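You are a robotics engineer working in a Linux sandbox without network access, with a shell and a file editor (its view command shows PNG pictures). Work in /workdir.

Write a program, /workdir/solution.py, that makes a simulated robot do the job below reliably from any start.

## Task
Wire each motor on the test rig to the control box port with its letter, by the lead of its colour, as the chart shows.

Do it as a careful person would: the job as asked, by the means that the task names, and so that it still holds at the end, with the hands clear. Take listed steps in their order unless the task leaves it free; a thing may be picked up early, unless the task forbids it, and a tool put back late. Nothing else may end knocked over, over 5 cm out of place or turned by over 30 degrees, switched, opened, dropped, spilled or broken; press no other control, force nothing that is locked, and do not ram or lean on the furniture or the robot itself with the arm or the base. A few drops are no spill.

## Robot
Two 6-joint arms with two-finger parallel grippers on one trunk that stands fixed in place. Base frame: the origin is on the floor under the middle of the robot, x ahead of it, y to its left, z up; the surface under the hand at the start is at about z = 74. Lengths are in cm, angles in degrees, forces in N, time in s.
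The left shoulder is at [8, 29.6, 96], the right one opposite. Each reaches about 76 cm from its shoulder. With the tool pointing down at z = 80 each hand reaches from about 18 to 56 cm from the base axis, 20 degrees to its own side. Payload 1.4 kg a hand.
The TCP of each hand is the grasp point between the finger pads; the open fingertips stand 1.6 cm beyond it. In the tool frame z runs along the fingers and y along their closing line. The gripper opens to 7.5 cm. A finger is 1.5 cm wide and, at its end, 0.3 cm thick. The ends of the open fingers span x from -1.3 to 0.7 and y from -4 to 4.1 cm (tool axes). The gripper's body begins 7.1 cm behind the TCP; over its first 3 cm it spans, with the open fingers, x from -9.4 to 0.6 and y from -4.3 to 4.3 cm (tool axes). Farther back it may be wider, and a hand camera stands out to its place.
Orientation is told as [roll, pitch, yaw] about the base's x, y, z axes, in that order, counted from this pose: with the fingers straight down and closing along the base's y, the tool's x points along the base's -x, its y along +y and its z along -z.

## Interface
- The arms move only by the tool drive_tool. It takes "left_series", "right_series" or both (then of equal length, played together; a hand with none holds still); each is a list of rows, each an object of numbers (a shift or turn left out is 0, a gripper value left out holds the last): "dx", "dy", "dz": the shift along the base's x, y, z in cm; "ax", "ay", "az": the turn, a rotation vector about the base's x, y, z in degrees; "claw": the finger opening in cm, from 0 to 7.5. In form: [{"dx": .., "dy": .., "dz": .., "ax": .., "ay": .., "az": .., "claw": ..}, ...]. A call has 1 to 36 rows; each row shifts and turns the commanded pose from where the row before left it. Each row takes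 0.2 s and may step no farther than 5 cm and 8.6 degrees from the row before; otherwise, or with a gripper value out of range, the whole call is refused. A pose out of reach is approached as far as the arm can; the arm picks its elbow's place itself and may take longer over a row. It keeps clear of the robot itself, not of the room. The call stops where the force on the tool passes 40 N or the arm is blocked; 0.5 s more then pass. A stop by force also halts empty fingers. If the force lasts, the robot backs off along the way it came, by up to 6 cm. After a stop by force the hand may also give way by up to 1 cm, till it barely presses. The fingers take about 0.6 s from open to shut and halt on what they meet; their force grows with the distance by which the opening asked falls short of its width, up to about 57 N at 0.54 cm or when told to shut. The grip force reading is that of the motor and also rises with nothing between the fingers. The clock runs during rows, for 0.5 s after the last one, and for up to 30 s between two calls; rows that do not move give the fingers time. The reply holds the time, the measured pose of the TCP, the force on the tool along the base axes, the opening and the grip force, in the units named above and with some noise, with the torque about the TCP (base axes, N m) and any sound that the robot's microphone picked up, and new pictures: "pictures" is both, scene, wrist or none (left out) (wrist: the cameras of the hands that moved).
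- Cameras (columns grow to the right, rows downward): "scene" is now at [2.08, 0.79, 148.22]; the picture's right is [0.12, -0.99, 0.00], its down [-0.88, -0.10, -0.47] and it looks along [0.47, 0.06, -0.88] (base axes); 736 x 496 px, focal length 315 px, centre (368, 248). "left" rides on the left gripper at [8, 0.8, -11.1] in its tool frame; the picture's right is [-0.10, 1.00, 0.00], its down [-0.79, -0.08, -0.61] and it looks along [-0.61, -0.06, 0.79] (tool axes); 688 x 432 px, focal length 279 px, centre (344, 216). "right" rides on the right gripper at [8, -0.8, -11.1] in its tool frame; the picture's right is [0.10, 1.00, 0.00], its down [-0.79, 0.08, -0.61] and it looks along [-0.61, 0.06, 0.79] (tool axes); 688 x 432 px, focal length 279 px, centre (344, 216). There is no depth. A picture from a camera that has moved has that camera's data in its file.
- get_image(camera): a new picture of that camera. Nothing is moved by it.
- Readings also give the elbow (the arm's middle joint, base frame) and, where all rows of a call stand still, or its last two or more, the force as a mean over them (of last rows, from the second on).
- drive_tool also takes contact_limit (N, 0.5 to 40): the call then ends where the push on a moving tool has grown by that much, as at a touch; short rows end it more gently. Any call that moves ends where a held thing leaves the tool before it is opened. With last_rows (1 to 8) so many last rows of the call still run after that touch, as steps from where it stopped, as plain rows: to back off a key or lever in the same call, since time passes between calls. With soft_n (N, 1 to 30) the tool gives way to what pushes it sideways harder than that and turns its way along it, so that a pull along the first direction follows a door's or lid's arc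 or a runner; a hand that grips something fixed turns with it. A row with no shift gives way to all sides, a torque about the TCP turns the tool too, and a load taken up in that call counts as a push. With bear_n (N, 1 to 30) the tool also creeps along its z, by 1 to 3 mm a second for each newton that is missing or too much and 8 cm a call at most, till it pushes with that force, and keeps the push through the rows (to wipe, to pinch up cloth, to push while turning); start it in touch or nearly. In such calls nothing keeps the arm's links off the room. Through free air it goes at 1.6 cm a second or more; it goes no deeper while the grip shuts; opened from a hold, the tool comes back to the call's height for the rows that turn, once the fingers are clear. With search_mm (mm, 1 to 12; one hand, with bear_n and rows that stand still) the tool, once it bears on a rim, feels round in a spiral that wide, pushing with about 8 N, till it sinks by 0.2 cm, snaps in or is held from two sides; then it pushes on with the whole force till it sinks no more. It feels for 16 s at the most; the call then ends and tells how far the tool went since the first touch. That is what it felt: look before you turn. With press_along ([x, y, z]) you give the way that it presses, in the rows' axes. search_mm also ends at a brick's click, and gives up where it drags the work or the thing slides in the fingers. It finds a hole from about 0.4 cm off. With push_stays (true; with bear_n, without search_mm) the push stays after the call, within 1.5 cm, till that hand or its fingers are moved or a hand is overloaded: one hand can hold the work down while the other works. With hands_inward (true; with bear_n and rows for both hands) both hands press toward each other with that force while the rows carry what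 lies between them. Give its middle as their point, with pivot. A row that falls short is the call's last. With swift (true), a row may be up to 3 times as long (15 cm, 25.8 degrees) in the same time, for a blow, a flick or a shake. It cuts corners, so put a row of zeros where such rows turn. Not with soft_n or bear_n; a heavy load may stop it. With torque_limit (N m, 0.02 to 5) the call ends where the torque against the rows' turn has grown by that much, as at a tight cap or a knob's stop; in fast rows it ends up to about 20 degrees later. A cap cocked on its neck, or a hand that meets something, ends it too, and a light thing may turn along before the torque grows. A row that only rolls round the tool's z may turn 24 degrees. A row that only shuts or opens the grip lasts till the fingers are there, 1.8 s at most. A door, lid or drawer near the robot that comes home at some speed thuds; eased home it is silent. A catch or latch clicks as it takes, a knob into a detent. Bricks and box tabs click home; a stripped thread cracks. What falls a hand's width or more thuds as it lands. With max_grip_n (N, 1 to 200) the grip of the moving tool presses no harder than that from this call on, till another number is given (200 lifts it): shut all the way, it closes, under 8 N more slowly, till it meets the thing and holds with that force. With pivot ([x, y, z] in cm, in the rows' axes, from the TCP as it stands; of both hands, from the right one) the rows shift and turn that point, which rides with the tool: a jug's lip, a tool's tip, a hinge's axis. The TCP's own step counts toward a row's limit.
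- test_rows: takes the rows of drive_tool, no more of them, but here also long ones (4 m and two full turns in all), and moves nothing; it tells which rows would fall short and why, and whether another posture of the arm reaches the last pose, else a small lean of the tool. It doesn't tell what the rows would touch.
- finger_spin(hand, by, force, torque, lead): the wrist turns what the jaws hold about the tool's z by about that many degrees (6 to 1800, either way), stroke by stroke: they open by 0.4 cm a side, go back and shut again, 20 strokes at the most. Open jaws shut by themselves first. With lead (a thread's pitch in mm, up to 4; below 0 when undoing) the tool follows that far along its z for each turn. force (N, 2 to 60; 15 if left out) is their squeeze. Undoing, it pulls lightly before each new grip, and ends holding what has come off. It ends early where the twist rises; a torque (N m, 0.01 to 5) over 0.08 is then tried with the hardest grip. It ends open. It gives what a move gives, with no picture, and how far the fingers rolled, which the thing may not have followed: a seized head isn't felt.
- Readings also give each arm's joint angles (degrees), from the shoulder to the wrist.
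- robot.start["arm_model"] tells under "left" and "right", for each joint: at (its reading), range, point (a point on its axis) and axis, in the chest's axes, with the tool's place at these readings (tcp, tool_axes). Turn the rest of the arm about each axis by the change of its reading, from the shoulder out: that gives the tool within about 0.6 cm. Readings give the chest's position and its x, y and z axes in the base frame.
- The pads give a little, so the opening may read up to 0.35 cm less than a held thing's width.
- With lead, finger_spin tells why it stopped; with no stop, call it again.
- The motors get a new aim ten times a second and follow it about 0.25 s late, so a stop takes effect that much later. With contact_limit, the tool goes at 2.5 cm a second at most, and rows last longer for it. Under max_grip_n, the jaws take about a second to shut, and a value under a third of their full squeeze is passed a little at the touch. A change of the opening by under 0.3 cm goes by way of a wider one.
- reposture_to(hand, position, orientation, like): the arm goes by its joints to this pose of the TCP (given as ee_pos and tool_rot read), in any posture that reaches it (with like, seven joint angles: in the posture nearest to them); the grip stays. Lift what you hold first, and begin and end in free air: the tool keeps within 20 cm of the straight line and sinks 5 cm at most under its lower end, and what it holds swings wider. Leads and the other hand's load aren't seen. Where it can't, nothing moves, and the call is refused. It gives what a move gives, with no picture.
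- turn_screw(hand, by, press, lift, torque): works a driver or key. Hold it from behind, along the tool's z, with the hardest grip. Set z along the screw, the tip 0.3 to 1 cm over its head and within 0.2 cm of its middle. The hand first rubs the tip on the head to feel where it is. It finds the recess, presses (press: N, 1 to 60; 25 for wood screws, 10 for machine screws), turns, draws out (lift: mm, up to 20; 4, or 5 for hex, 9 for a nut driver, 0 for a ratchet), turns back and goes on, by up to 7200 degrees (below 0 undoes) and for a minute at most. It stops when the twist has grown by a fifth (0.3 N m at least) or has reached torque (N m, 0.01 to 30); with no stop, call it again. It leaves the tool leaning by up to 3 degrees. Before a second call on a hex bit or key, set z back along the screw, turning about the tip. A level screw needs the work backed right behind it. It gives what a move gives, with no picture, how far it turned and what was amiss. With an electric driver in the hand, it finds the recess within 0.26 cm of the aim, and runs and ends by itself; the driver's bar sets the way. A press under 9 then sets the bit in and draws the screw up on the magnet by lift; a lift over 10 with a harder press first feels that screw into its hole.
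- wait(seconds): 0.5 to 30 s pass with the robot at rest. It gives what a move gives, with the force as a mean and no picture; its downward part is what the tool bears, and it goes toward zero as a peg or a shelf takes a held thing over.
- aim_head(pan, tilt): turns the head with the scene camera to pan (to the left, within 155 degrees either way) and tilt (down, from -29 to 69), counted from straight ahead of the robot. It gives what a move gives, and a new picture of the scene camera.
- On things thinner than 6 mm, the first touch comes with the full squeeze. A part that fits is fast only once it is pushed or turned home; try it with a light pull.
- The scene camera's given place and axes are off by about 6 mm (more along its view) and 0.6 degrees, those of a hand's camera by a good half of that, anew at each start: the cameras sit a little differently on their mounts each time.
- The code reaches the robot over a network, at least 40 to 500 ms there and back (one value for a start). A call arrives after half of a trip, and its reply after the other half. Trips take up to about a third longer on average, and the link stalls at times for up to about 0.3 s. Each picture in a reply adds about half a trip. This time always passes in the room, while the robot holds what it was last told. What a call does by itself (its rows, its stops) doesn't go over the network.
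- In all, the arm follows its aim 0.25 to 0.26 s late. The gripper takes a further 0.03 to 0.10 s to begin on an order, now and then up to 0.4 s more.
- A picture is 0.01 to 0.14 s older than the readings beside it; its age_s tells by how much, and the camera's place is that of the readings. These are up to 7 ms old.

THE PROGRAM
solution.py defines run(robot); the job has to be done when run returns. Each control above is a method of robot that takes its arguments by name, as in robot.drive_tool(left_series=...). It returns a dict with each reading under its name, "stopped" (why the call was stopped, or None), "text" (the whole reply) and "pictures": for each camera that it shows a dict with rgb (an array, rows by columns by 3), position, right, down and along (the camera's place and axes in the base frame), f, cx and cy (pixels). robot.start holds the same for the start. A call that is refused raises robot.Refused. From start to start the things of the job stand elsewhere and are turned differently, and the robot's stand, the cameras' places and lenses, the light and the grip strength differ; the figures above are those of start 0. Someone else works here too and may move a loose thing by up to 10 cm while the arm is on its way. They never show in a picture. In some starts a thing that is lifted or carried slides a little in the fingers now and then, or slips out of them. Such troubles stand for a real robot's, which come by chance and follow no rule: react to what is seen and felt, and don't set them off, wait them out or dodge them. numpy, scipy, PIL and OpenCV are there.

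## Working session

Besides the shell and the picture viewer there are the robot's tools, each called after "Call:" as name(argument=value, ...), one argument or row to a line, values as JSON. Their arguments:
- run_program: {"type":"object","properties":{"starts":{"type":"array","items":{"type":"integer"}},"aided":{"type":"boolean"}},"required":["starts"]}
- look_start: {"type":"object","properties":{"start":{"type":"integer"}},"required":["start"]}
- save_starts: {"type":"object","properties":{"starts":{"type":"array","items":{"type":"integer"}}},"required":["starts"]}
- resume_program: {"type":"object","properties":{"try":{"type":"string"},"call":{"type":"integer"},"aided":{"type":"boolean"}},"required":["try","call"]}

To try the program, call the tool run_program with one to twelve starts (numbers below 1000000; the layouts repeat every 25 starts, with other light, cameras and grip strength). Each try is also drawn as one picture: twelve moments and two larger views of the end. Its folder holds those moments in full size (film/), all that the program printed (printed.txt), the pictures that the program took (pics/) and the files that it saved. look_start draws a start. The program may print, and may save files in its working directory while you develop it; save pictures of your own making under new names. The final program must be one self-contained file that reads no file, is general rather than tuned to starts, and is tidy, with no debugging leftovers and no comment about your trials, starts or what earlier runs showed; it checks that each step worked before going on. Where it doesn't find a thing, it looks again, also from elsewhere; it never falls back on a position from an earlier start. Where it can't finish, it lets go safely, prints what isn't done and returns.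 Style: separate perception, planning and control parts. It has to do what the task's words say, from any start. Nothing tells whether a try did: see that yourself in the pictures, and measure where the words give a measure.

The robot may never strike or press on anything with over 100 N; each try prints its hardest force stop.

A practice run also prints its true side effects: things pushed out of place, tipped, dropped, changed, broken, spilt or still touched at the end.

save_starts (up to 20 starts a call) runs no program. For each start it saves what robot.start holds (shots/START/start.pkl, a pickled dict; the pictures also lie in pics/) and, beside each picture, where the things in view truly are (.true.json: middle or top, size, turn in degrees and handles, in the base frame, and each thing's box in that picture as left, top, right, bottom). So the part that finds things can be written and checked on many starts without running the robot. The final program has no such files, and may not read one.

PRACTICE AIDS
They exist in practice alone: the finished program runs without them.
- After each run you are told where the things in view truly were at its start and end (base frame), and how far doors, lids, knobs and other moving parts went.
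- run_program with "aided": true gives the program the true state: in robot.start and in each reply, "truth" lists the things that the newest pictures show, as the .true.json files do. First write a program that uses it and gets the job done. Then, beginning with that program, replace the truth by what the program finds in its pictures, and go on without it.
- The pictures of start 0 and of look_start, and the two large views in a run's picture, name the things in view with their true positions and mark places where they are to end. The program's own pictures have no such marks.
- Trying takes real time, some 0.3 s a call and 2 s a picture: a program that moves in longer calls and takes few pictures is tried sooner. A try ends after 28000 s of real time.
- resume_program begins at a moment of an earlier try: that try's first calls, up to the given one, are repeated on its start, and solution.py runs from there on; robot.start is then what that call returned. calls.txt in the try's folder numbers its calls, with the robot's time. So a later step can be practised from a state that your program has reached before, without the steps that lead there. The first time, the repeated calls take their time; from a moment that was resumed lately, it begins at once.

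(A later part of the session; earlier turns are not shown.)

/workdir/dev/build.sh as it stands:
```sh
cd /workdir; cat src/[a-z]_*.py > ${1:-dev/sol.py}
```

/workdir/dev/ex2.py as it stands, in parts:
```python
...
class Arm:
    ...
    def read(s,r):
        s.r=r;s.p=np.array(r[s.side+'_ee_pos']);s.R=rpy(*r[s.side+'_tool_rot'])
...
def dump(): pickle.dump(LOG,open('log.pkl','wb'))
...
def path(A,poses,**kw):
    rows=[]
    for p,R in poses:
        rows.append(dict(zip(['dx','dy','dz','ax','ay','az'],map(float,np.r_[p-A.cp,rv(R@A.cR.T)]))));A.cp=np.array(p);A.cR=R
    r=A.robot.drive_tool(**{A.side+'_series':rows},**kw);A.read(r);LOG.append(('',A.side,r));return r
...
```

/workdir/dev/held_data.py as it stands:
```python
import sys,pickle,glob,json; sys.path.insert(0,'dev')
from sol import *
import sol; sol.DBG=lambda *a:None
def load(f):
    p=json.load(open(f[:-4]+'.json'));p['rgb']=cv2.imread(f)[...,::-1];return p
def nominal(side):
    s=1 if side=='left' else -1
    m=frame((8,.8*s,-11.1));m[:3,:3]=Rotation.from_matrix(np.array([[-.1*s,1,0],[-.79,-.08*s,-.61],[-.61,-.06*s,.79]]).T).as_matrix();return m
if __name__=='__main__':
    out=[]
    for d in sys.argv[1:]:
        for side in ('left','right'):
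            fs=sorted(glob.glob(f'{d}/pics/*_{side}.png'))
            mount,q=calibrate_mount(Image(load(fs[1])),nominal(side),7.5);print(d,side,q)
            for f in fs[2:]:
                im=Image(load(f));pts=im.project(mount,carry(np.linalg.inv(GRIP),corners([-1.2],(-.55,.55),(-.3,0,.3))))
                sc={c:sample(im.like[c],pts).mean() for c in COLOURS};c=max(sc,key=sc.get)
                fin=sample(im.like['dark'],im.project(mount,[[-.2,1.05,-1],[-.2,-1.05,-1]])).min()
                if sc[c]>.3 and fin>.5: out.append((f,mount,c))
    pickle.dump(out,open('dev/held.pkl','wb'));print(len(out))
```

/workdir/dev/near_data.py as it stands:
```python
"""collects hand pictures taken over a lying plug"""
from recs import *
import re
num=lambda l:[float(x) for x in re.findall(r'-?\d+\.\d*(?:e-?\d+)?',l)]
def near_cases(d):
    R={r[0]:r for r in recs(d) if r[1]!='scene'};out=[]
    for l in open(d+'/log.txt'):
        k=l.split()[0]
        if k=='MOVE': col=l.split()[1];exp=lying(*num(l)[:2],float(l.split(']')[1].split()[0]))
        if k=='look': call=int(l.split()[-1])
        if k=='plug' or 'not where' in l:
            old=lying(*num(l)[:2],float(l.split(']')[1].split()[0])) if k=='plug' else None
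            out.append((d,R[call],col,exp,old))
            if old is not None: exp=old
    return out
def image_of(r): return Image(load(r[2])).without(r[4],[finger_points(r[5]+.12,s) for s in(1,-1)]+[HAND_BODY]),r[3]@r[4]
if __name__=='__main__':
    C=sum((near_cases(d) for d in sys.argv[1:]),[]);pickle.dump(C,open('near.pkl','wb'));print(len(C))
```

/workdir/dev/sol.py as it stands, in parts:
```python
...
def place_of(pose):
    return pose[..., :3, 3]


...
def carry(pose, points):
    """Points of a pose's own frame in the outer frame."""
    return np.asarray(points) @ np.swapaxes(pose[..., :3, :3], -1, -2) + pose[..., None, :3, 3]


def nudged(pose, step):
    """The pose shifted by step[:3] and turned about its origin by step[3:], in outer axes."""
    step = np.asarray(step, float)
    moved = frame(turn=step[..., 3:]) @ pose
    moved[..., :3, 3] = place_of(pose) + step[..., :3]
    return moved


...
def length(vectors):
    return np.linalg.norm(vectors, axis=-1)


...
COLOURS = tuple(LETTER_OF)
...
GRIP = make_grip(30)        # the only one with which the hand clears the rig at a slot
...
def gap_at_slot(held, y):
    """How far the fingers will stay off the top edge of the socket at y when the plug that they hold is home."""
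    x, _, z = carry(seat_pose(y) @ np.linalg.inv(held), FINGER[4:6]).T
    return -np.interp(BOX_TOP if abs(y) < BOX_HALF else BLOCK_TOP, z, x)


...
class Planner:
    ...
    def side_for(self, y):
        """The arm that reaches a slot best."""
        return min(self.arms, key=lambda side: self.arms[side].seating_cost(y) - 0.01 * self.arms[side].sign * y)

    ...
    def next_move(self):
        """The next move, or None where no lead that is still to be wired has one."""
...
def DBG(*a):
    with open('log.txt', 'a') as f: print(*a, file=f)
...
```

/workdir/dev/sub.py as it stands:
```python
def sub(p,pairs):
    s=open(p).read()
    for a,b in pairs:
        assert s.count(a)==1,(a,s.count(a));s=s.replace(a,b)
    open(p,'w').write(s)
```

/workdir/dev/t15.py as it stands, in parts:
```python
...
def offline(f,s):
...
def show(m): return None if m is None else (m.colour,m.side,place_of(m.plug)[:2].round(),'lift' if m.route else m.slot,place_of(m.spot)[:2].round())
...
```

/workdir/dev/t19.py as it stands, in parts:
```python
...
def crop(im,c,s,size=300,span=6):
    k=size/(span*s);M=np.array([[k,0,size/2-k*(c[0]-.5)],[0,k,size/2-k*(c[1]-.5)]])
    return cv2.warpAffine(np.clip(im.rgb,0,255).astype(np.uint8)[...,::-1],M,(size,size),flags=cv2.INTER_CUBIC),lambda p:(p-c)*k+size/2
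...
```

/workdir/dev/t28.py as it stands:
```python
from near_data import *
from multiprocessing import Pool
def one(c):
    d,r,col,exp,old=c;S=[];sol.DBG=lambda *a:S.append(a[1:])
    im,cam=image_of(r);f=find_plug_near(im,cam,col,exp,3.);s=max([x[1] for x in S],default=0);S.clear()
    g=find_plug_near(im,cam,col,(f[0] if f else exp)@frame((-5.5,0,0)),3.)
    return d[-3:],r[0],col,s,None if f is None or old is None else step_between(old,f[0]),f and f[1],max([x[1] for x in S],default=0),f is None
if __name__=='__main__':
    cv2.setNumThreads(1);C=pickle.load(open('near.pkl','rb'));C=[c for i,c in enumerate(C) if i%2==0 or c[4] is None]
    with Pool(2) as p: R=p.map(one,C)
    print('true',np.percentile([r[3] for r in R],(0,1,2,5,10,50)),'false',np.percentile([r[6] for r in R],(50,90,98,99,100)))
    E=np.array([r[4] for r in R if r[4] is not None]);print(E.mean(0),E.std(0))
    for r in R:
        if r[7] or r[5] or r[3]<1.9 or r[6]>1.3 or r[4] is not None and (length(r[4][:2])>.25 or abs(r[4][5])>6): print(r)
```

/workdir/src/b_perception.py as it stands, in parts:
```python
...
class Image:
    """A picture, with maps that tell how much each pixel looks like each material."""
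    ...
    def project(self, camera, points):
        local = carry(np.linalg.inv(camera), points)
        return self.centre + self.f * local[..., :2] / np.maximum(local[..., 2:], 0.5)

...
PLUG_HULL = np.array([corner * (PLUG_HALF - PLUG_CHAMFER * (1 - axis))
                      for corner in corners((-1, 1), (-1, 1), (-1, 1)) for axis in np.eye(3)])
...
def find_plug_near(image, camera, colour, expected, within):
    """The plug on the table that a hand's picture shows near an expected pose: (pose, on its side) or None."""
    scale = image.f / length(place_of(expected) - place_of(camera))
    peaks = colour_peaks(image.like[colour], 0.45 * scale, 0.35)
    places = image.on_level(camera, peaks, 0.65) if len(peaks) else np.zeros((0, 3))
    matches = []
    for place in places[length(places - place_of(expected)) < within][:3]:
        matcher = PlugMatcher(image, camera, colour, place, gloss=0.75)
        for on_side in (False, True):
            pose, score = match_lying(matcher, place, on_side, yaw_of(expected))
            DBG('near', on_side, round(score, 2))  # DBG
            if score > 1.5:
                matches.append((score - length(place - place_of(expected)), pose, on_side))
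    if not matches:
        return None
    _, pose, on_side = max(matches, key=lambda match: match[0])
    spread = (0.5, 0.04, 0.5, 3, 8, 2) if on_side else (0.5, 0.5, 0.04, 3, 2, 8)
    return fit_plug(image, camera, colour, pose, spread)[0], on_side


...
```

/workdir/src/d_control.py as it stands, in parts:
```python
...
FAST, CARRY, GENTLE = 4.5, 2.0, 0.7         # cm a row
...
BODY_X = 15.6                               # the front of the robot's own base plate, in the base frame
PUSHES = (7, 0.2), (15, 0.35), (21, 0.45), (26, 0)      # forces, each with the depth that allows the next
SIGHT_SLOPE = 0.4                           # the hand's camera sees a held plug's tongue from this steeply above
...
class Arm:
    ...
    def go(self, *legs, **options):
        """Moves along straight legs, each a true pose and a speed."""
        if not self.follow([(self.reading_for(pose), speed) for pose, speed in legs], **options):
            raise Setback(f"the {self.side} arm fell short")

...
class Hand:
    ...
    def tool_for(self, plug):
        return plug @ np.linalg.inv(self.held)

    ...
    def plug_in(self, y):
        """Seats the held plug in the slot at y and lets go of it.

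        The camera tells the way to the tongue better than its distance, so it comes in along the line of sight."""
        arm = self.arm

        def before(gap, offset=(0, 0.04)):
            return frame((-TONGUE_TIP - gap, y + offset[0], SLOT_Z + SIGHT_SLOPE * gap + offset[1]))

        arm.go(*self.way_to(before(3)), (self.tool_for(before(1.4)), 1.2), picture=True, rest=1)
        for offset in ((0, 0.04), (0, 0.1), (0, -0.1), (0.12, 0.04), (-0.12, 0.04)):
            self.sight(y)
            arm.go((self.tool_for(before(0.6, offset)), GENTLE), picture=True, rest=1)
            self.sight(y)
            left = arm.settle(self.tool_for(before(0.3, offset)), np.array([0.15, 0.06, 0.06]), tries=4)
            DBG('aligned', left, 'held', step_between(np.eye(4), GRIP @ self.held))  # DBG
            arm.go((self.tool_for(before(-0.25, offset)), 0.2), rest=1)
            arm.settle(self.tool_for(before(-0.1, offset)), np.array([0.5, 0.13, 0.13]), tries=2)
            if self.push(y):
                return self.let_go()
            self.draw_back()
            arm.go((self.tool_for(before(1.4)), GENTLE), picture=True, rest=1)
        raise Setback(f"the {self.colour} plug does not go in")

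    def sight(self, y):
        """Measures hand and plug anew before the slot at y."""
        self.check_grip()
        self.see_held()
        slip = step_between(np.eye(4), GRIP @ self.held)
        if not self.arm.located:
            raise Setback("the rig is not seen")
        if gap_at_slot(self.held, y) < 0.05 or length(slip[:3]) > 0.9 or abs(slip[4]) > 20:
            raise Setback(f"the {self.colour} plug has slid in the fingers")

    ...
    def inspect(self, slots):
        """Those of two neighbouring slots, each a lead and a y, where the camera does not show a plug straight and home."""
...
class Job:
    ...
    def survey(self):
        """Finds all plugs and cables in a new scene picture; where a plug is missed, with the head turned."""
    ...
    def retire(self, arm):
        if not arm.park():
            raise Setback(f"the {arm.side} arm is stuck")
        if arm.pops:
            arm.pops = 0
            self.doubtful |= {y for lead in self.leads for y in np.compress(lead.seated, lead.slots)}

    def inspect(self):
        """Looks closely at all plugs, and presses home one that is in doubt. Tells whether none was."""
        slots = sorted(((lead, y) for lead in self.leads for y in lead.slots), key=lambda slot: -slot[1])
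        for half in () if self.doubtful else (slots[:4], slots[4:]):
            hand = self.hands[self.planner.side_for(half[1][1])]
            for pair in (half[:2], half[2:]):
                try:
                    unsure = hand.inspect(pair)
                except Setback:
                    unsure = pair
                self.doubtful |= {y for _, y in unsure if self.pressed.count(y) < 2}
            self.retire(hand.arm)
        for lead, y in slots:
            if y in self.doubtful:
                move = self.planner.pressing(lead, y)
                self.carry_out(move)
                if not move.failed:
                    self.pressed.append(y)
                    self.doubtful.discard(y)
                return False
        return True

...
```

```bash
cd /workdir/dev && python - <<'EOF'
from sub import sub
sub('../src/b_perception.py',[
("""    matches = []
    for place in places[length(places - place_of(expected)) < within][:3]:
""","""    places = places[length(places - place_of(expected)) < within][:3]
    away = (places - place_of(camera)) * [1, 1, 0]
    matches = []
    for place in (*places, *(places + away / length(away)[:, None])):       # under glare only the near face has colour
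"""),
("matches.append((score - length(place - place_of(expected)), pose, on_side))","matches.append((score - 0.5 * length(place_of(pose - expected)), pose, on_side))"),
])
EOF
sh build.sh; OMP_NUM_THREADS=1 OPENBLAS_NUM_THREADS=1 python t28.py
```

```text
true [1.25 2.08 2.39 3.61 4.1  4.49] false [0.   0.   0.6  0.85 2.13]
[ 0.01  0.01  0.01  0.2   0.75 -0.09] [0.1  0.12 0.02 4.24 5.98 1.34]
('112', 29, 'yellow', np.float32(2.92), array([  2.15,   2.45,   0.02,   0.68,  -1.54, -26.48]), False, 0, False)
('115', 193, 'blue', np.float32(4.59), array([-0.  ,  0.  , -0.01, -0.8 ,  0.54,  0.13]), False, np.float32(1.51), False)
('115', 224, 'blue', np.float32(3.22), array([-0.01, -0.11, -0.  ,  2.68,  0.39, -7.09]), False, np.float32(-0.33), False)
('115', 276, 'blue', np.float32(1.33), None, None, np.float32(-0.42), True)
('115', 280, 'blue', np.float32(1.25), None, None, np.float32(-0.17), True)
('115', 316, 'blue', np.float32(2.44), array([ 0.38, -0.13,  0.01,  0.7 , -0.87,  0.16]), False, np.float32(-0.29), False)
('124', 238, 'blue', np.float32(4.32), array([-0.01, -0.01,  0.2 , 59.89, 72.03, -0.21]), True, np.float32(-0.04), False)
('124', 252, 'blue', np.float32(3.49), array([ 0.  , -0.01,  0.2 , 41.77, 72.1 , -1.87]), True, 0, False)
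('124', 267, 'blue', np.float32(3.77), array([ 0.  , -0.  ,  0.2 , 47.66, 74.06, -2.13]), True, 0, False)
('216', 19, 'yellow', np.float32(4.12), array([-0.  ,  0.  , -0.01,  0.4 , -1.44,  0.13]), False, np.float32(2.13), False)
```

```bash
cd /workdir/dev && cat > t29.py <<'EOF'
"""gap at the slot against the outcome of each push"""
from recs import *
import re
num=lambda l:[float(x) for x in re.findall(r'-?\d+\.\d*(?:e-?\d+)?',l)]
SL={'red':(15.5,6.6),'green':(24,2.2),'blue':(-2.2,-24),'yellow':(-6.6,-15.5)}
A=[]
for d in sys.argv[1:]:
    cur=None
    for l in open(d+'/log.txt'):
        k=l.split()[0]
        if k=='MOVE': y=SL[l.split()[1]][int(l.split()[-1])] if l.split()[-1] in '01' else None;cur=None;n=0
        if k=='aligned':
            h=np.linalg.inv(GRIP)@nudged(np.eye(4),num(l)[3:]);cur=dict(d=d[-3:],y=y,gap=gap_at_slot(h,y),h=num(l)[3:],P=[],snap=False,n=n,left=num(l)[:3]);A.append(cur);n+=1
        if k=='touch' and cur: cur['T']=num(l)
        if k=='push' and cur: cur['P'].append((int(l.split()[1]),num(l)[0]));cur['snap']|='snap' in l
pickle.dump(A,open('push.pkl','wb'))
print(len(A),'nominal',gap_at_slot(np.linalg.inv(GRIP),2),gap_at_slot(np.linalg.inv(GRIP),24))
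for box in(True,False):
    B=sorted([a for a in A if (abs(a['y'])<9)==box],key=lambda a:a['gap'])
    print(box,np.percentile([a['gap'] for a in B],(0,2,5,10,50,100)))
    for a in B[:12]: print('  ',a['d'],a['y'],round(a['gap'],2),a['h'][0],a['h'][2],a['h'][4],a['P'],a['snap'])
print('first tries',np.mean([a['snap'] for a in A if a['n']==0]))
print('deep, no snap',[(a['d'],round(a['gap'],2),a['P']) for a in A if not a['snap'] and len(a['P'])>1])
print('needed',np.unique([a['P'][-1][0] for a in A if a['snap']],return_counts=True))
EOF
python t29.py ../runs/019* ../runs/020* ../runs/022*
```

```text
301 nominal 0.4854365966091348 0.7389746540628002
True [0.09 0.19 0.25 0.28 0.51 1.05]
   111 2.2 0.09 -0.12 -0.62 -7.68 [(7, 0.39), (15, 0.75)] True
   111 2.2 0.1 -0.11 -0.63 -7.67 [(7, 0.17)] False
   122 2.2 0.15 -0.29 -0.0 -1.02 [(7, 0.41), (15, 0.81)] True
   208 6.6 0.19 -0.18 0.11 -1.9 [(7, 0.3), (15, 0.75)] True
   115 -2.2 0.2 -0.26 0.08 -0.21 [(7, 0.11)] False
   208 2.2 0.21 -0.23 0.03 -0.88 [(7, 0.35), (15, 0.84)] True
   205 -2.2 0.24 -0.29 0.04 1.14 [(7, 0.49), (15, 0.94)] True
   112 6.6 0.24 -0.1 0.03 -2.81 [(7, 0.36), (15, 0.75)] True
   115 -6.6 0.25 -0.08 0.04 -3.1 [(7, 0.28), (15, 0.77)] True
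   118 2.2 0.25 -0.09 0.03 -2.89 [(7, 0.3), (15, 0.9)] True
   117 2.2 0.26 -0.21 0.02 -0.23 [(7, 0.4), (15, 0.76)] True
   107 2.2 0.26 -0.16 0.04 -1.18 [(7, 0.39), (15, 0.86)] True
False [0.09 0.36 0.49 0.55 0.72 1.14]
   205 24 0.09 -0.46 -0.23 -9.59 [(7, 0.49), (15, 0.9), (21, 0.88), (26, 0.92)] False
   205 24 0.13 -0.4 -0.28 -10.91 [(7, 0.74), (15, 0.92), (21, 0.94), (26, 0.88)] False
   205 24 0.14 -0.41 -0.27 -9.76 [(7, 0.07)] False
   205 24 0.36 -0.27 -0.31 -7.2 [(7, 0.26), (15, 0.1)] False
   205 24 0.38 -0.25 -0.36 -7.48 [(7, 0.43), (15, 0.38), (21, -0.48)] False
   124 -24 0.44 -0.44 -0.19 5.05 [(7, 0.79), (15, 0.94), (21, 1.24)] True
   124 -24 0.45 -0.44 -0.21 5.51 [(7, 0.12), (15, 0.4)] False
   124 -24 0.48 -0.43 -0.22 6.16 [(7, 0.31), (15, 0.51)] False
   123 15.5 0.51 -0.19 -0.07 -2.54 [(7, 0.32), (15, 0.98)] True
   200 15.5 0.51 -0.17 0.03 -2.36 [(7, 0.42), (15, 0.87)] True
   201 -15.5 0.52 -0.2 0.01 -0.95 [(7, 0.34), (15, 0.89)] True
   115 -15.5 0.53 -0.17 0.05 -1.21 [(7, 0.39), (15, 0.81)] True
first tries 0.8888888888888888
deep, no snap [('104', np.float64(0.65), [(7, 0.3), (15, 0.06)]), ('104', np.float64(1.05), [(7, 0.23), (15, -0.03)]), ('119', np.float64(0.72), [(7, 0.25), (15, 0.24)]), ('123', np.float64(0.54), [(7, 0.2), (15, 0.13)]), ('124', np.float64(0.48), [(7, 0.31), (15, 0.51)]), ('124', np.float64(0.45), [(7, 0.12), (15, 0.4)]), ('205', np.float64(0.38), [(7, 0.43), (15, 0.38), (21, -0.48)]), ('205', np.float64(0.36), [(7, 0.26), (15, 0.1)]), ('205', np.float64(0.13), [(7, 0.74), (15, 0.92), (21, 0.94), (26, 0.88)]), ('205', np.float64(0.09), [(7, 0.49), (15, 0.9), (21, 0.88), (26, 0.92)])]
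needed (array([ 7, 15, 21]), array([  1, 257,   1]))
```

```bash
cd /workdir/dev && grep -n "call 28" -A9 ../runs/020_start112/log.txt | cut -c1-200 | head -14; python - <<'EOF'
from near_data import *
from t19 import crop
T=[]
for d,r,col,exp,old in pickle.load(open('near.pkl','rb')):
    if (d[-3:],r[0]) in (('112',29),('112',30),('124',238),('216',19)):
        sol.DBG=lambda *a:print(*a)
        im,cam=image_of(r);f=find_plug_near(im,cam,col,exp,3.);print(place_of(exp),place_of(f[0]),place_of(old))
        c=im.project(cam,[place_of(exp)])[0];o,m=crop(im,c,im.f/length(place_of(cam)-place_of(exp)),300,10)
        for P,cl in((exp,(0,255,255)),(f[0],(255,0,255))):
            for p in m(im.project(cam,carry(P,PLUG_HULL))): cv2.circle(o,tuple(np.round(p).astype(int)),1,cl,-1)
        T.append(o[::-1,::-1])
cv2.imwrite('../v/a.png',np.hstack(T))
EOF
```

```text
22:survey r00(-11,-16,19)(-9,-22,19) g00(-8,-0,-19)(-10,-6,-19) b00(-7,47,-22)(-15,38,-39) y00(-11,18,-81)(-13,15,-67) call 28
23-plan layers []
24-plan yellow 27.0 2.12
25-MOVE yellow left usual [-11.23  17.8 ] -81 0 -> [-7. 30.] 0 slot None
26-look left [-11.22  20.3    5.26] [ 0.22  0.16  0.11  0.2  -0.03  0.06] 149 182 call 29
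27-plug [-13.29  15.26   0.81] -54 True [-2.54 -2.74  0.    0.    0.   27.38]
28-look left [-14.69  17.28   4.32] [ 0.01  0.13 -0.1   0.11 -0.05  0.02] 192 219 call 30
29-plug [-13.28  14.8    0.62] -67 False [  0.23  -0.34   0.    -0.     0.   -13.23]
30-down [ 0.13 -0.06  0.07]
31-width 1.49
--
306:look left [-5.06 19.8   9.78] [-0.12 -0.07 -0.01  0.2  -0.08 -0.02] 108 149 call 280
307-seat green 24.0 [ 0.05 -0.09 -0.02] 0.09 51 58 58
308-seat red 15.5 [ 0.02 -0.05 -0.04] 0.04 53 58 58
near False 1.81
near True 2.05
near False 1.14
near True 0.41
near False 2.92
near True 2.4
near False 2.59
near True 0.83
[-11.23  17.8    0.6 ] [-11.14  17.71   0.62] [-13.29  15.26   0.6 ]
near False 4.04
near True 2.9
near False 3.01
near True 1.88
[-13.29  15.26   0.6 ] [-13.28  14.8    0.62] [-13.28  14.8    0.6 ]
near False 3.6
near True 4.32
near False 3.37
near True 2.02
[-8.09 18.09  0.6 ] [-8.06 18.12  0.8 ] [-8.05 18.13  0.6 ]
near False 4.12
near True 3.71
near False 4.08
near True 1.82
[-6.93 14.02  0.6 ] [-6.75 13.82  0.59] [-6.75 13.82  0.6 ]
```

View /workdir/v/a.png

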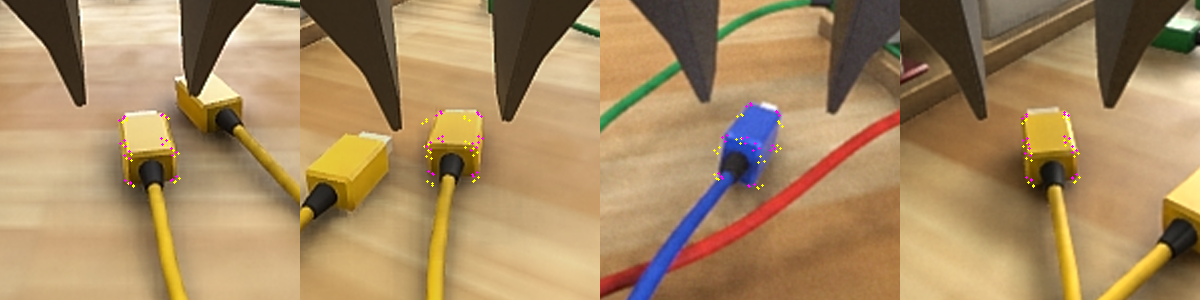

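```bash
cd /workdir/dev && python - <<'EOF'
from sub import sub
sub('../src/d_control.py',[
("PUSHES = (7, 0.2), (15, 0.35), (21, 0.45), (26, 0)      # forces, each with the depth that allows the next",
 "PUSHES = (7, 0.2), (15, 0.45), (21, 0)      # forces, each with the depth that allows the next"),
("""        for offset in ((0, 0.04), (0, 0.1), (0, -0.1), (0.12, 0.04), (-0.12, 0.04)):
            self.sight(y)
            arm.go((self.tool_for(before(0.6, offset)), GENTLE), picture=True, rest=1)
            self.sight(y)
""","""        for misses, offset in enumerate(((0, 0.04), (0, 0.1), (0, -0.1), (0.12, 0.04), (-0.12, 0.04))):
            self.sight(y, most_slip=0.9 if misses < 2 else 0.35)
            arm.go((self.tool_for(before(0.6, offset)), GENTLE), picture=True, rest=1)
            self.sight(y, most_slip=0.9)
"""),
("    def sight(self, y):","    def sight(self, y, most_slip):"),
("length(slip[:3]) > 0.9 or abs(slip[4]) > 20:","length(slip[:3]) > most_slip or abs(slip[4]) > 22 * most_slip:"),
("""        for half in () if self.doubtful else (slots[:4], slots[4:]):
            hand = self.hands[self.planner.side_for(half[1][1])]
            for pair in (half[:2], half[2:]):
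                try:
                    unsure = hand.inspect(pair)
                except Setback:
                    unsure = pair
                self.doubtful |= {y for _, y in unsure if self.pressed.count(y) < 2}
            self.retire(hand.arm)
""","""        for pair in () if self.doubtful else zip(slots[::2], slots[1::2]):
            hand = self.hands[self.planner.side_for(np.mean([y for _, y in pair]))]
            try:
                unsure = hand.inspect(pair)
            except Setback:
                unsure = pair
            self.doubtful |= {y for _, y in unsure if self.pressed.count(y) < 2}
            self.retire(hand.arm)
"""),
])
EOF
sh build.sh; cd /workdir; cat > dev/t30.py <<'EOF'
"""the planner on pictures with things painted out"""
import sys;sys.path.insert(0,'dev')
from t15 import *
import t15,traceback
sol.DBG=lambda *a: None
base=t15.load
def painted(colours,region=None):
    def load(f):
        p=base(f);im=Image(p);m=np.max([im.tint[c]>.1 for c in colours],axis=0).astype(np.uint8)
        m[:190]=0
        if region: k=np.zeros_like(m);k[:,region[0]:region[1]]=1;m&=k
        p['rgb']=cv2.inpaint(np.ascontiguousarray(p['rgb']),cv2.dilate(m,np.ones((5,5))),4,cv2.INPAINT_TELEA);return p
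    return load
f=sorted(glob.glob('runs/022_start200/pics/*scene.png'))
for g in (f[2],f[14]):
  for cs,reg in((['blue'],None),(['red','green'],None),(COLOURS,None),(COLOURS,(0,330)),(COLOURS,(400,736))):
    t15.load=painted(cs,reg)
    try:
        job=offline(g,200);print(cs,reg,[len(l.plugs) for l in job.leads],[len(l.cable) for l in job.leads],end=' ')
        for _ in range(3):
            m=job.planner.next_move();print(show(m),end=' ')
            if m: m.failed=True
            job.survey()
        print()
    except Exception: traceback.print_exc()
EOF
python dev/t30.py 2>&1 | cut -c1-300
```

```text
Traceback (most recent call last):
  File "/workdir/dev/t30.py", line 19, in <module>
    job=offline(g,200);print(cs,reg,[len(l.plugs) for l in job.leads],[len(l.cable) for l in job.leads],end=' ')
  File "/workdir/dev/t15.py", line 11, in offline
    for colour,letter in LETTER_OF.items(): job.leads.append(Lead(colour,tuple(sorted((motors[colour],PORT_Y[letter]),reverse=True)),[True,True]))
                                                                                       ~~~~~~^^^^^^^^
KeyError: 'blue'
Traceback (most recent call last):
  File "/workdir/dev/t30.py", line 19, in <module>
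    job=offline(g,200);print(cs,reg,[len(l.plugs) for l in job.leads],[len(l.cable) for l in job.leads],end=' ')
  File "/workdir/dev/t15.py", line 11, in offline
    for colour,letter in LETTER_OF.items(): job.leads.append(Lead(colour,tuple(sorted((motors[colour],PORT_Y[letter]),reverse=True)),[True,True]))
                                                                                       ~~~~~~^^^^^^^^
KeyError: 'red'
Traceback (most recent call last):
  File "/workdir/dev/t30.py", line 19, in <module>
    job=offline(g,200);print(cs,reg,[len(l.plugs) for l in job.leads],[len(l.cable) for l in job.leads],end=' ')
  File "/workdir/dev/t15.py", line 10, in offline
    job=Job(Rb());job.HEAD_AIMS=job.HEAD_AIMS[:1];motors=motor_places(*job.overlook(job.HEAD_AIMS[0]))
                                                         ~~~~~~~~~~~~^^^^^^^^^^^^^^^^^^^^^^^^^^^^^^^^^
TypeError: sol.motor_places() argument after * must be an iterable, not NoneType
Traceback (most recent call last):
  File "/workdir/dev/t30.py", line 19, in <module>
    job=offline(g,200);print(cs,reg,[len(l.plugs) for l in job.leads],[len(l.cable) for l in job.leads],end=' ')
  File "/workdir/dev/t15.py", line 11, in offline
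    for colour,letter in LETTER_OF.items(): job.leads.append(Lead(colour,tuple(sorted((motors[colour],PORT_Y[letter]),reverse=True)),[True,True]))
                                                                                       ~~~~~~^^^^^^^^
KeyError: 'red'
Traceback (most recent call last):
  File "/workdir/dev/t30.py", line 19, in <module>
    job=offline(g,200);print(cs,reg,[len(l.plugs) for l in job.leads],[len(l.cable) for l in job.leads],end=' ')
  File "/workdir/dev/t15.py", line 11, in offline
    for colour,letter in LETTER_OF.items(): job.leads.append(Lead(colour,tuple(sorted((motors[colour],PORT_Y[letter]),reverse=True)),[True,True]))
                                                                                       ~~~~~~^^^^^^^^
KeyError: 'blue'
Traceback (most recent call last):
  File "/workdir/dev/t30.py", line 19, in <module>
    job=offline(g,200);print(cs,reg,[len(l.plugs) for l in job.leads],[len(l.cable) for l in job.leads],end=' ')
  File "/workdir/dev/t15.py", line 10, in offline
    job=Job(Rb());job.HEAD_AIMS=job.HEAD_AIMS[:1];motors=motor_places(*job.overlook(job.HEAD_AIMS[0]))
                                                         ~~~~~~~~~~~~^^^^^^^^^^^^^^^^^^^^^^^^^^^^^^^^^
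TypeError: sol.motor_places() argument after * must be an iterable, not NoneType
Traceback (most recent call last):
  File "/workdir/dev/t30.py", line 19, in <module>
    job=offline(g,200);print(cs,reg,[len(l.plugs) for l in job.leads],[len(l.cable) for l in job.leads],end=' ')
  File "/workdir/dev/t15.py", line 11, in offline
    for colour,letter in LETTER_OF.items(): job.leads.append(Lead(colour,tuple(sorted((motors[colour],PORT_Y[letter]),reverse=True)),[True,True]))
                                                                                       ~~~~~~^^^^^^^^
KeyError: 'red'
Traceback (most recent call last):
  File "/workdir/dev/t30.py", line 19, in <module>
    job=offline(g,200);print(cs,reg,[len(l.plugs) for l in job.leads],[len(l.cable) for l in job.leads],end=' ')
  File "/workdir/dev/t15.py", line 10, in offline
    job=Job(Rb());job.HEAD_AIMS=job.HEAD_AIMS[:1];motors=motor_places(*job.overlook(job.HEAD_AIMS[0]))
                                                         ~~~~~~~~~~~~^^^^^^^^^^^^^^^^^^^^^^^^^^^^^^^^^
TypeError: sol.motor_places() argument after * must be an iterable, not NoneType
Traceback (most recent call last):
  File "/workdir/dev/t30.py", line 19, in <module>
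    job=offline(g,200);print(cs,reg,[len(l.plugs) for l in job.leads],[len(l.cable) for l in job.leads],end=' ')
  File "/workdir/dev/t15.py", line 11, in offline
    for colour,letter in LETTER_OF.items(): job.leads.append(Lead(colour,tuple(sorted((motors[colour],PORT_Y[letter]),reverse=True)),[True,True]))
                                                                                       ~~~~~~^^^^^^^^
KeyError: 'red'
Traceback (most recent call last):
  File "/workdir/dev/t30.py", line 19, in <module>
    job=offline(g,200);print(cs,reg,[len(l.plugs) for l in job.leads],[len(l.cable) for l in job.leads],end=' ')
  File "/workdir/dev/t15.py", line 11, in offline
    for colour,letter in LETTER_OF.items(): job.leads.append(Lead(colour,tuple(sorted((motors[colour],PORT_Y[letter]),reverse=True)),[True,True]))
                                                                                       ~~~~~~^^^^^^^^
KeyError: 'blue'
```

```bash
cd /workdir; sed -i 's/        m\[:190\]=0/        rig,_=find_rig(im);k=np.ones(m.shape,np.float32);fill(k,im.project(np.linalg.inv(rig)@im.given_pose,corners((-3,30),(-40,40),(0,10))),0);m\&=k.astype(np.uint8)/; s/traceback.print_exc()/print(traceback.format_exc()[-400:])/' dev/t30.py; python dev/t30.py 2>&1 | sed 's/array//g; s/  */ /g' | cut -c1-260
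```

```text
['blue'] None [2, 2, 0, 2] [417, 487, 0, 491] ('yellow', 'left', ([-12., 13.]), None, ([-10., 28.])) ('yellow', 'left', ([-12., 13.]), None, ([-10., 28.])) ('yellow', 'left', ([-12., 13.]), None, ([-10., 28.])) 
['red', 'green'] None [0, 0, 2, 2] [0, 0, 124, 496] ('blue', 'left', ([-6., 30.]), None, ([-7., 40.])) ('blue', 'left', ([-6., 30.]), None, ([-7., 40.])) ('blue', 'left', ([-6., 30.]), None, ([-7., 40.])) 
('red', 'green', 'blue', 'yellow') None [0, 0, 0, 0] [0, 0, 0, 0] None None None 
('red', 'green', 'blue', 'yellow') (0, 330) [2, 2, 0, 1] [431, 485, 0, 57] ('yellow', 'left', ([-13., 7.]), 'lift', ([-7., 45.])) ('yellow', 'left', ([-13., 7.]), 'lift', ([-7., 45.])) ('yellow', 'left', ([-13., 7.]), 'lift', ([-7., 45.])) 
('red', 'green', 'blue', 'yellow') (400, 736) [0, 2, 2, 2] [0, 490, 390, 496] ('blue', 'left', ([-6., 30.]), None, ([-7., 40.])) ('blue', 'left', ([-6., 30.]), None, ([-7., 40.])) ('blue', 'left', ([-6., 30.]), None, ([-7., 40.])) 
['blue'] None [2, 2, 0, 2] [401, 382, 0, 519] ('yellow', 'left', ([-8., 12.]), 'lift', ([ -7., -17.])) ('yellow', 'left', ([-11., 28.]), 'lift', ([-7., -5.])) ('yellow', 'left', ([-8., 12.]), 'lift', ([ -7., -17.])) 
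['red', 'green'] None [2, 2, 2, 2] [132, 127, 179, 536] ('yellow', 'left', ([-11., 28.]), None, ([-10., 18.])) ('yellow', 'left', ([-11., 28.]), None, ([-10., 18.])) ('yellow', 'left', ([-11., 28.]), None, ([-10., 18.])) 
('red', 'green', 'blue', 'yellow') None [2, 2, 0, 0] [129, 127, 0, 0] None None None 
('red', 'green', 'blue', 'yellow') (0, 330) [2, 2, 0, 0] [184, 201, 0, 0] None None None 
('red', 'green', 'blue', 'yellow') (400, 736) [2, 2, 2, 2] [404, 385, 443, 523] ('yellow', 'left', ([-8., 12.]), 'lift', ([ -7., -17.])) ('yellow', 'left', ([-11., 28.]), 'lift', ([-7., -5.])) ('yellow', 'left', ([-8., 12.]), 'lift', ([ -7., -17.])) 
```

```bash
cd /workdir; cat > dev/final.sh <<'EOF'
cd /workdir; cat src/[a-d]_*.py | grep -v '# DBG$' | python -c "import sys;print(sys.stdin.read().rstrip())" > ${1:-solution.py}
EOF
sh dev/final.sh /tmp/final.py; awk 'length>120{print FILENAME":"FNR": "length" "$0}' /tmp/final.py | sed 's/^[^ ]* //' | cut -c1-170; python -m pyflakes /tmp/final.py 2>&1 | head; python -m pycodestyle --version 2>&1 | head -1
```

```text
129     pale = [corners([0], np.arange(-8.7, 8.8, 1.45), (1.8, 2.5, 4.2)), corners([0.3, 2.5], (-8.7, -4.4, 0, 4.4, 8.7), [BOX_TOP])]
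136     wood = [corners((-1.6, -0.5), np.arange(-27, 27.1, 3), [0.4]), corners([0.3, 1.5], (-19.75, -11.5, -9.7, 9.7, 11.5, 19.75), [1.05])]
129         segments.append(((BOARD_FRONT, side * BOARD_HALF, 0), (BOARD_FRONT, side * BOARD_HALF, BOARD_TOP), 3, side * Y, "light"))
133             segments.append(((0, y + side * wide, SLOT_Z - high / 2), (0, y + side * wide, SLOT_Z + high / 2), 3, side * Y, "light"))
123     seen = [[sample(image.like[colour], image.project(camera, rim + y * Y)).mean() for y in MOTOR_Y] for colour in COLOURS]
122             gain = np.where(entries[2] == enter, self.gain["top"], self.gain[name]) if name == "body" else self.gain[name]
130     first = np.array([place[0], place[1], yaws[(scores + (0 if yaw is None else 0.3 * np.cos(np.radians(yaws - yaw)))).argmax()]])
123     step, score = search(lambda steps, _: matcher(lying(*(first + steps).T, on_side)), (0.25, 0.25, 8), rounds=3, count=48)
136     fill(zone, image.project(camera, carry(lying(plug[0, 3], plug[1, 3], yaw_of(plug)), corners((-2.4, 1.4), (-1, 1), (-0.2, 0.6)))), 1)
126             (expected, (0.05, 0.04, 0.08, 0.7, 1.5, 1)), (expected @ frame(step[:3], step[3:]), (0.05, 0.05, 0.15, 1, 5, 1))))
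129     thin = np.any([(cv2.morphologyEx(tint, cv2.MORPH_TOPHAT, np.ones((7, 7))) > 0.13) & (tint > 0.13) for tint in tints], axis=0)
123 HAND_POINTS = np.vstack([corners((-9.4, -4.5, 0.7), (-5, 0, 5), (-6.5, -11)), corners((5, 10.5), (-3.5, 3.5), (-8.5, -14)),
124             cost = cost + 4 * move.covered + (1 if move.failed else 0.3) * (0.3 + same * (0.3 + 0.3 * (skews == move.skew)))
122         cramp = np.interp(apart[..., 1], (-1, 1, 2.5, 3.5, 6), (26, 6, 6, 0.4, 0)) + np.where(span < LEAST_GAP, np.inf, 0)
131                     layout = self.kept_cost(way, LAYOUTS, margin=5).mean(1) + crowd + 3 * ((last - first) * lead.side_of(plug) < 0)
131                     yield pick + rise.min() + layout.min(), Move(lead.colour, way[0], plug, GRIPS[way[1]], skew, spot, route=route)
123         put = self.kept_cost((side, "usual"), SPOTS, margin=15) + self.clutter(lead) + 0.2 * length(place_of(SPOTS - plug))
128                 if last and last.colour == top.colour and (is_new or last.route and not last.failed) and self.has_stayed(under):
122         above = [] if any(lead.seated) else [other for other in self.leads if (lead.colour, other.colour) in self.beneath]
127         pose[:3, :3] = Rotation.from_euler("xyz", self.reply[self.side + "_tool_rot"], degrees=True).as_matrix() @ FINGERS_DOWN
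121             mount, share = calibrate_mount(image, np.linalg.inv(self.reading) @ self.base @ image.given_pose, self.width)
134         pose, fit = locate_hand(image.without(self.camera, [carry(plug, PLUG_HULL) for plug in plugs]), self.pose, self.mount, spread)
121                 arm.go((self.tool_for(shifted(plug, 1.3 * Z)), GENTLE), (self.tool_for(shifted(tipped, 0.9 * Z)), CARRY),
124         """Those of two neighbouring slots, each a lead and a y, where the camera does not show a plug straight and home."""
122             self.leads.append(Lead(colour, tuple(sorted((motors[colour], PORT_Y[letter]), reverse=True)), [False, False]))
122                 not_home = [seat_pose(y) for y, there, home in zip(lead.slots, filled, lead.seated) if there and not home]
132                 lead.loose = sorted(not_home + find_loose_plugs(image, camera, lead.colour, in_slots), key=lambda plug: -plug[1, 3])
python3.13: No module named pyflakes
python3.13: No module named pycodestyle
```

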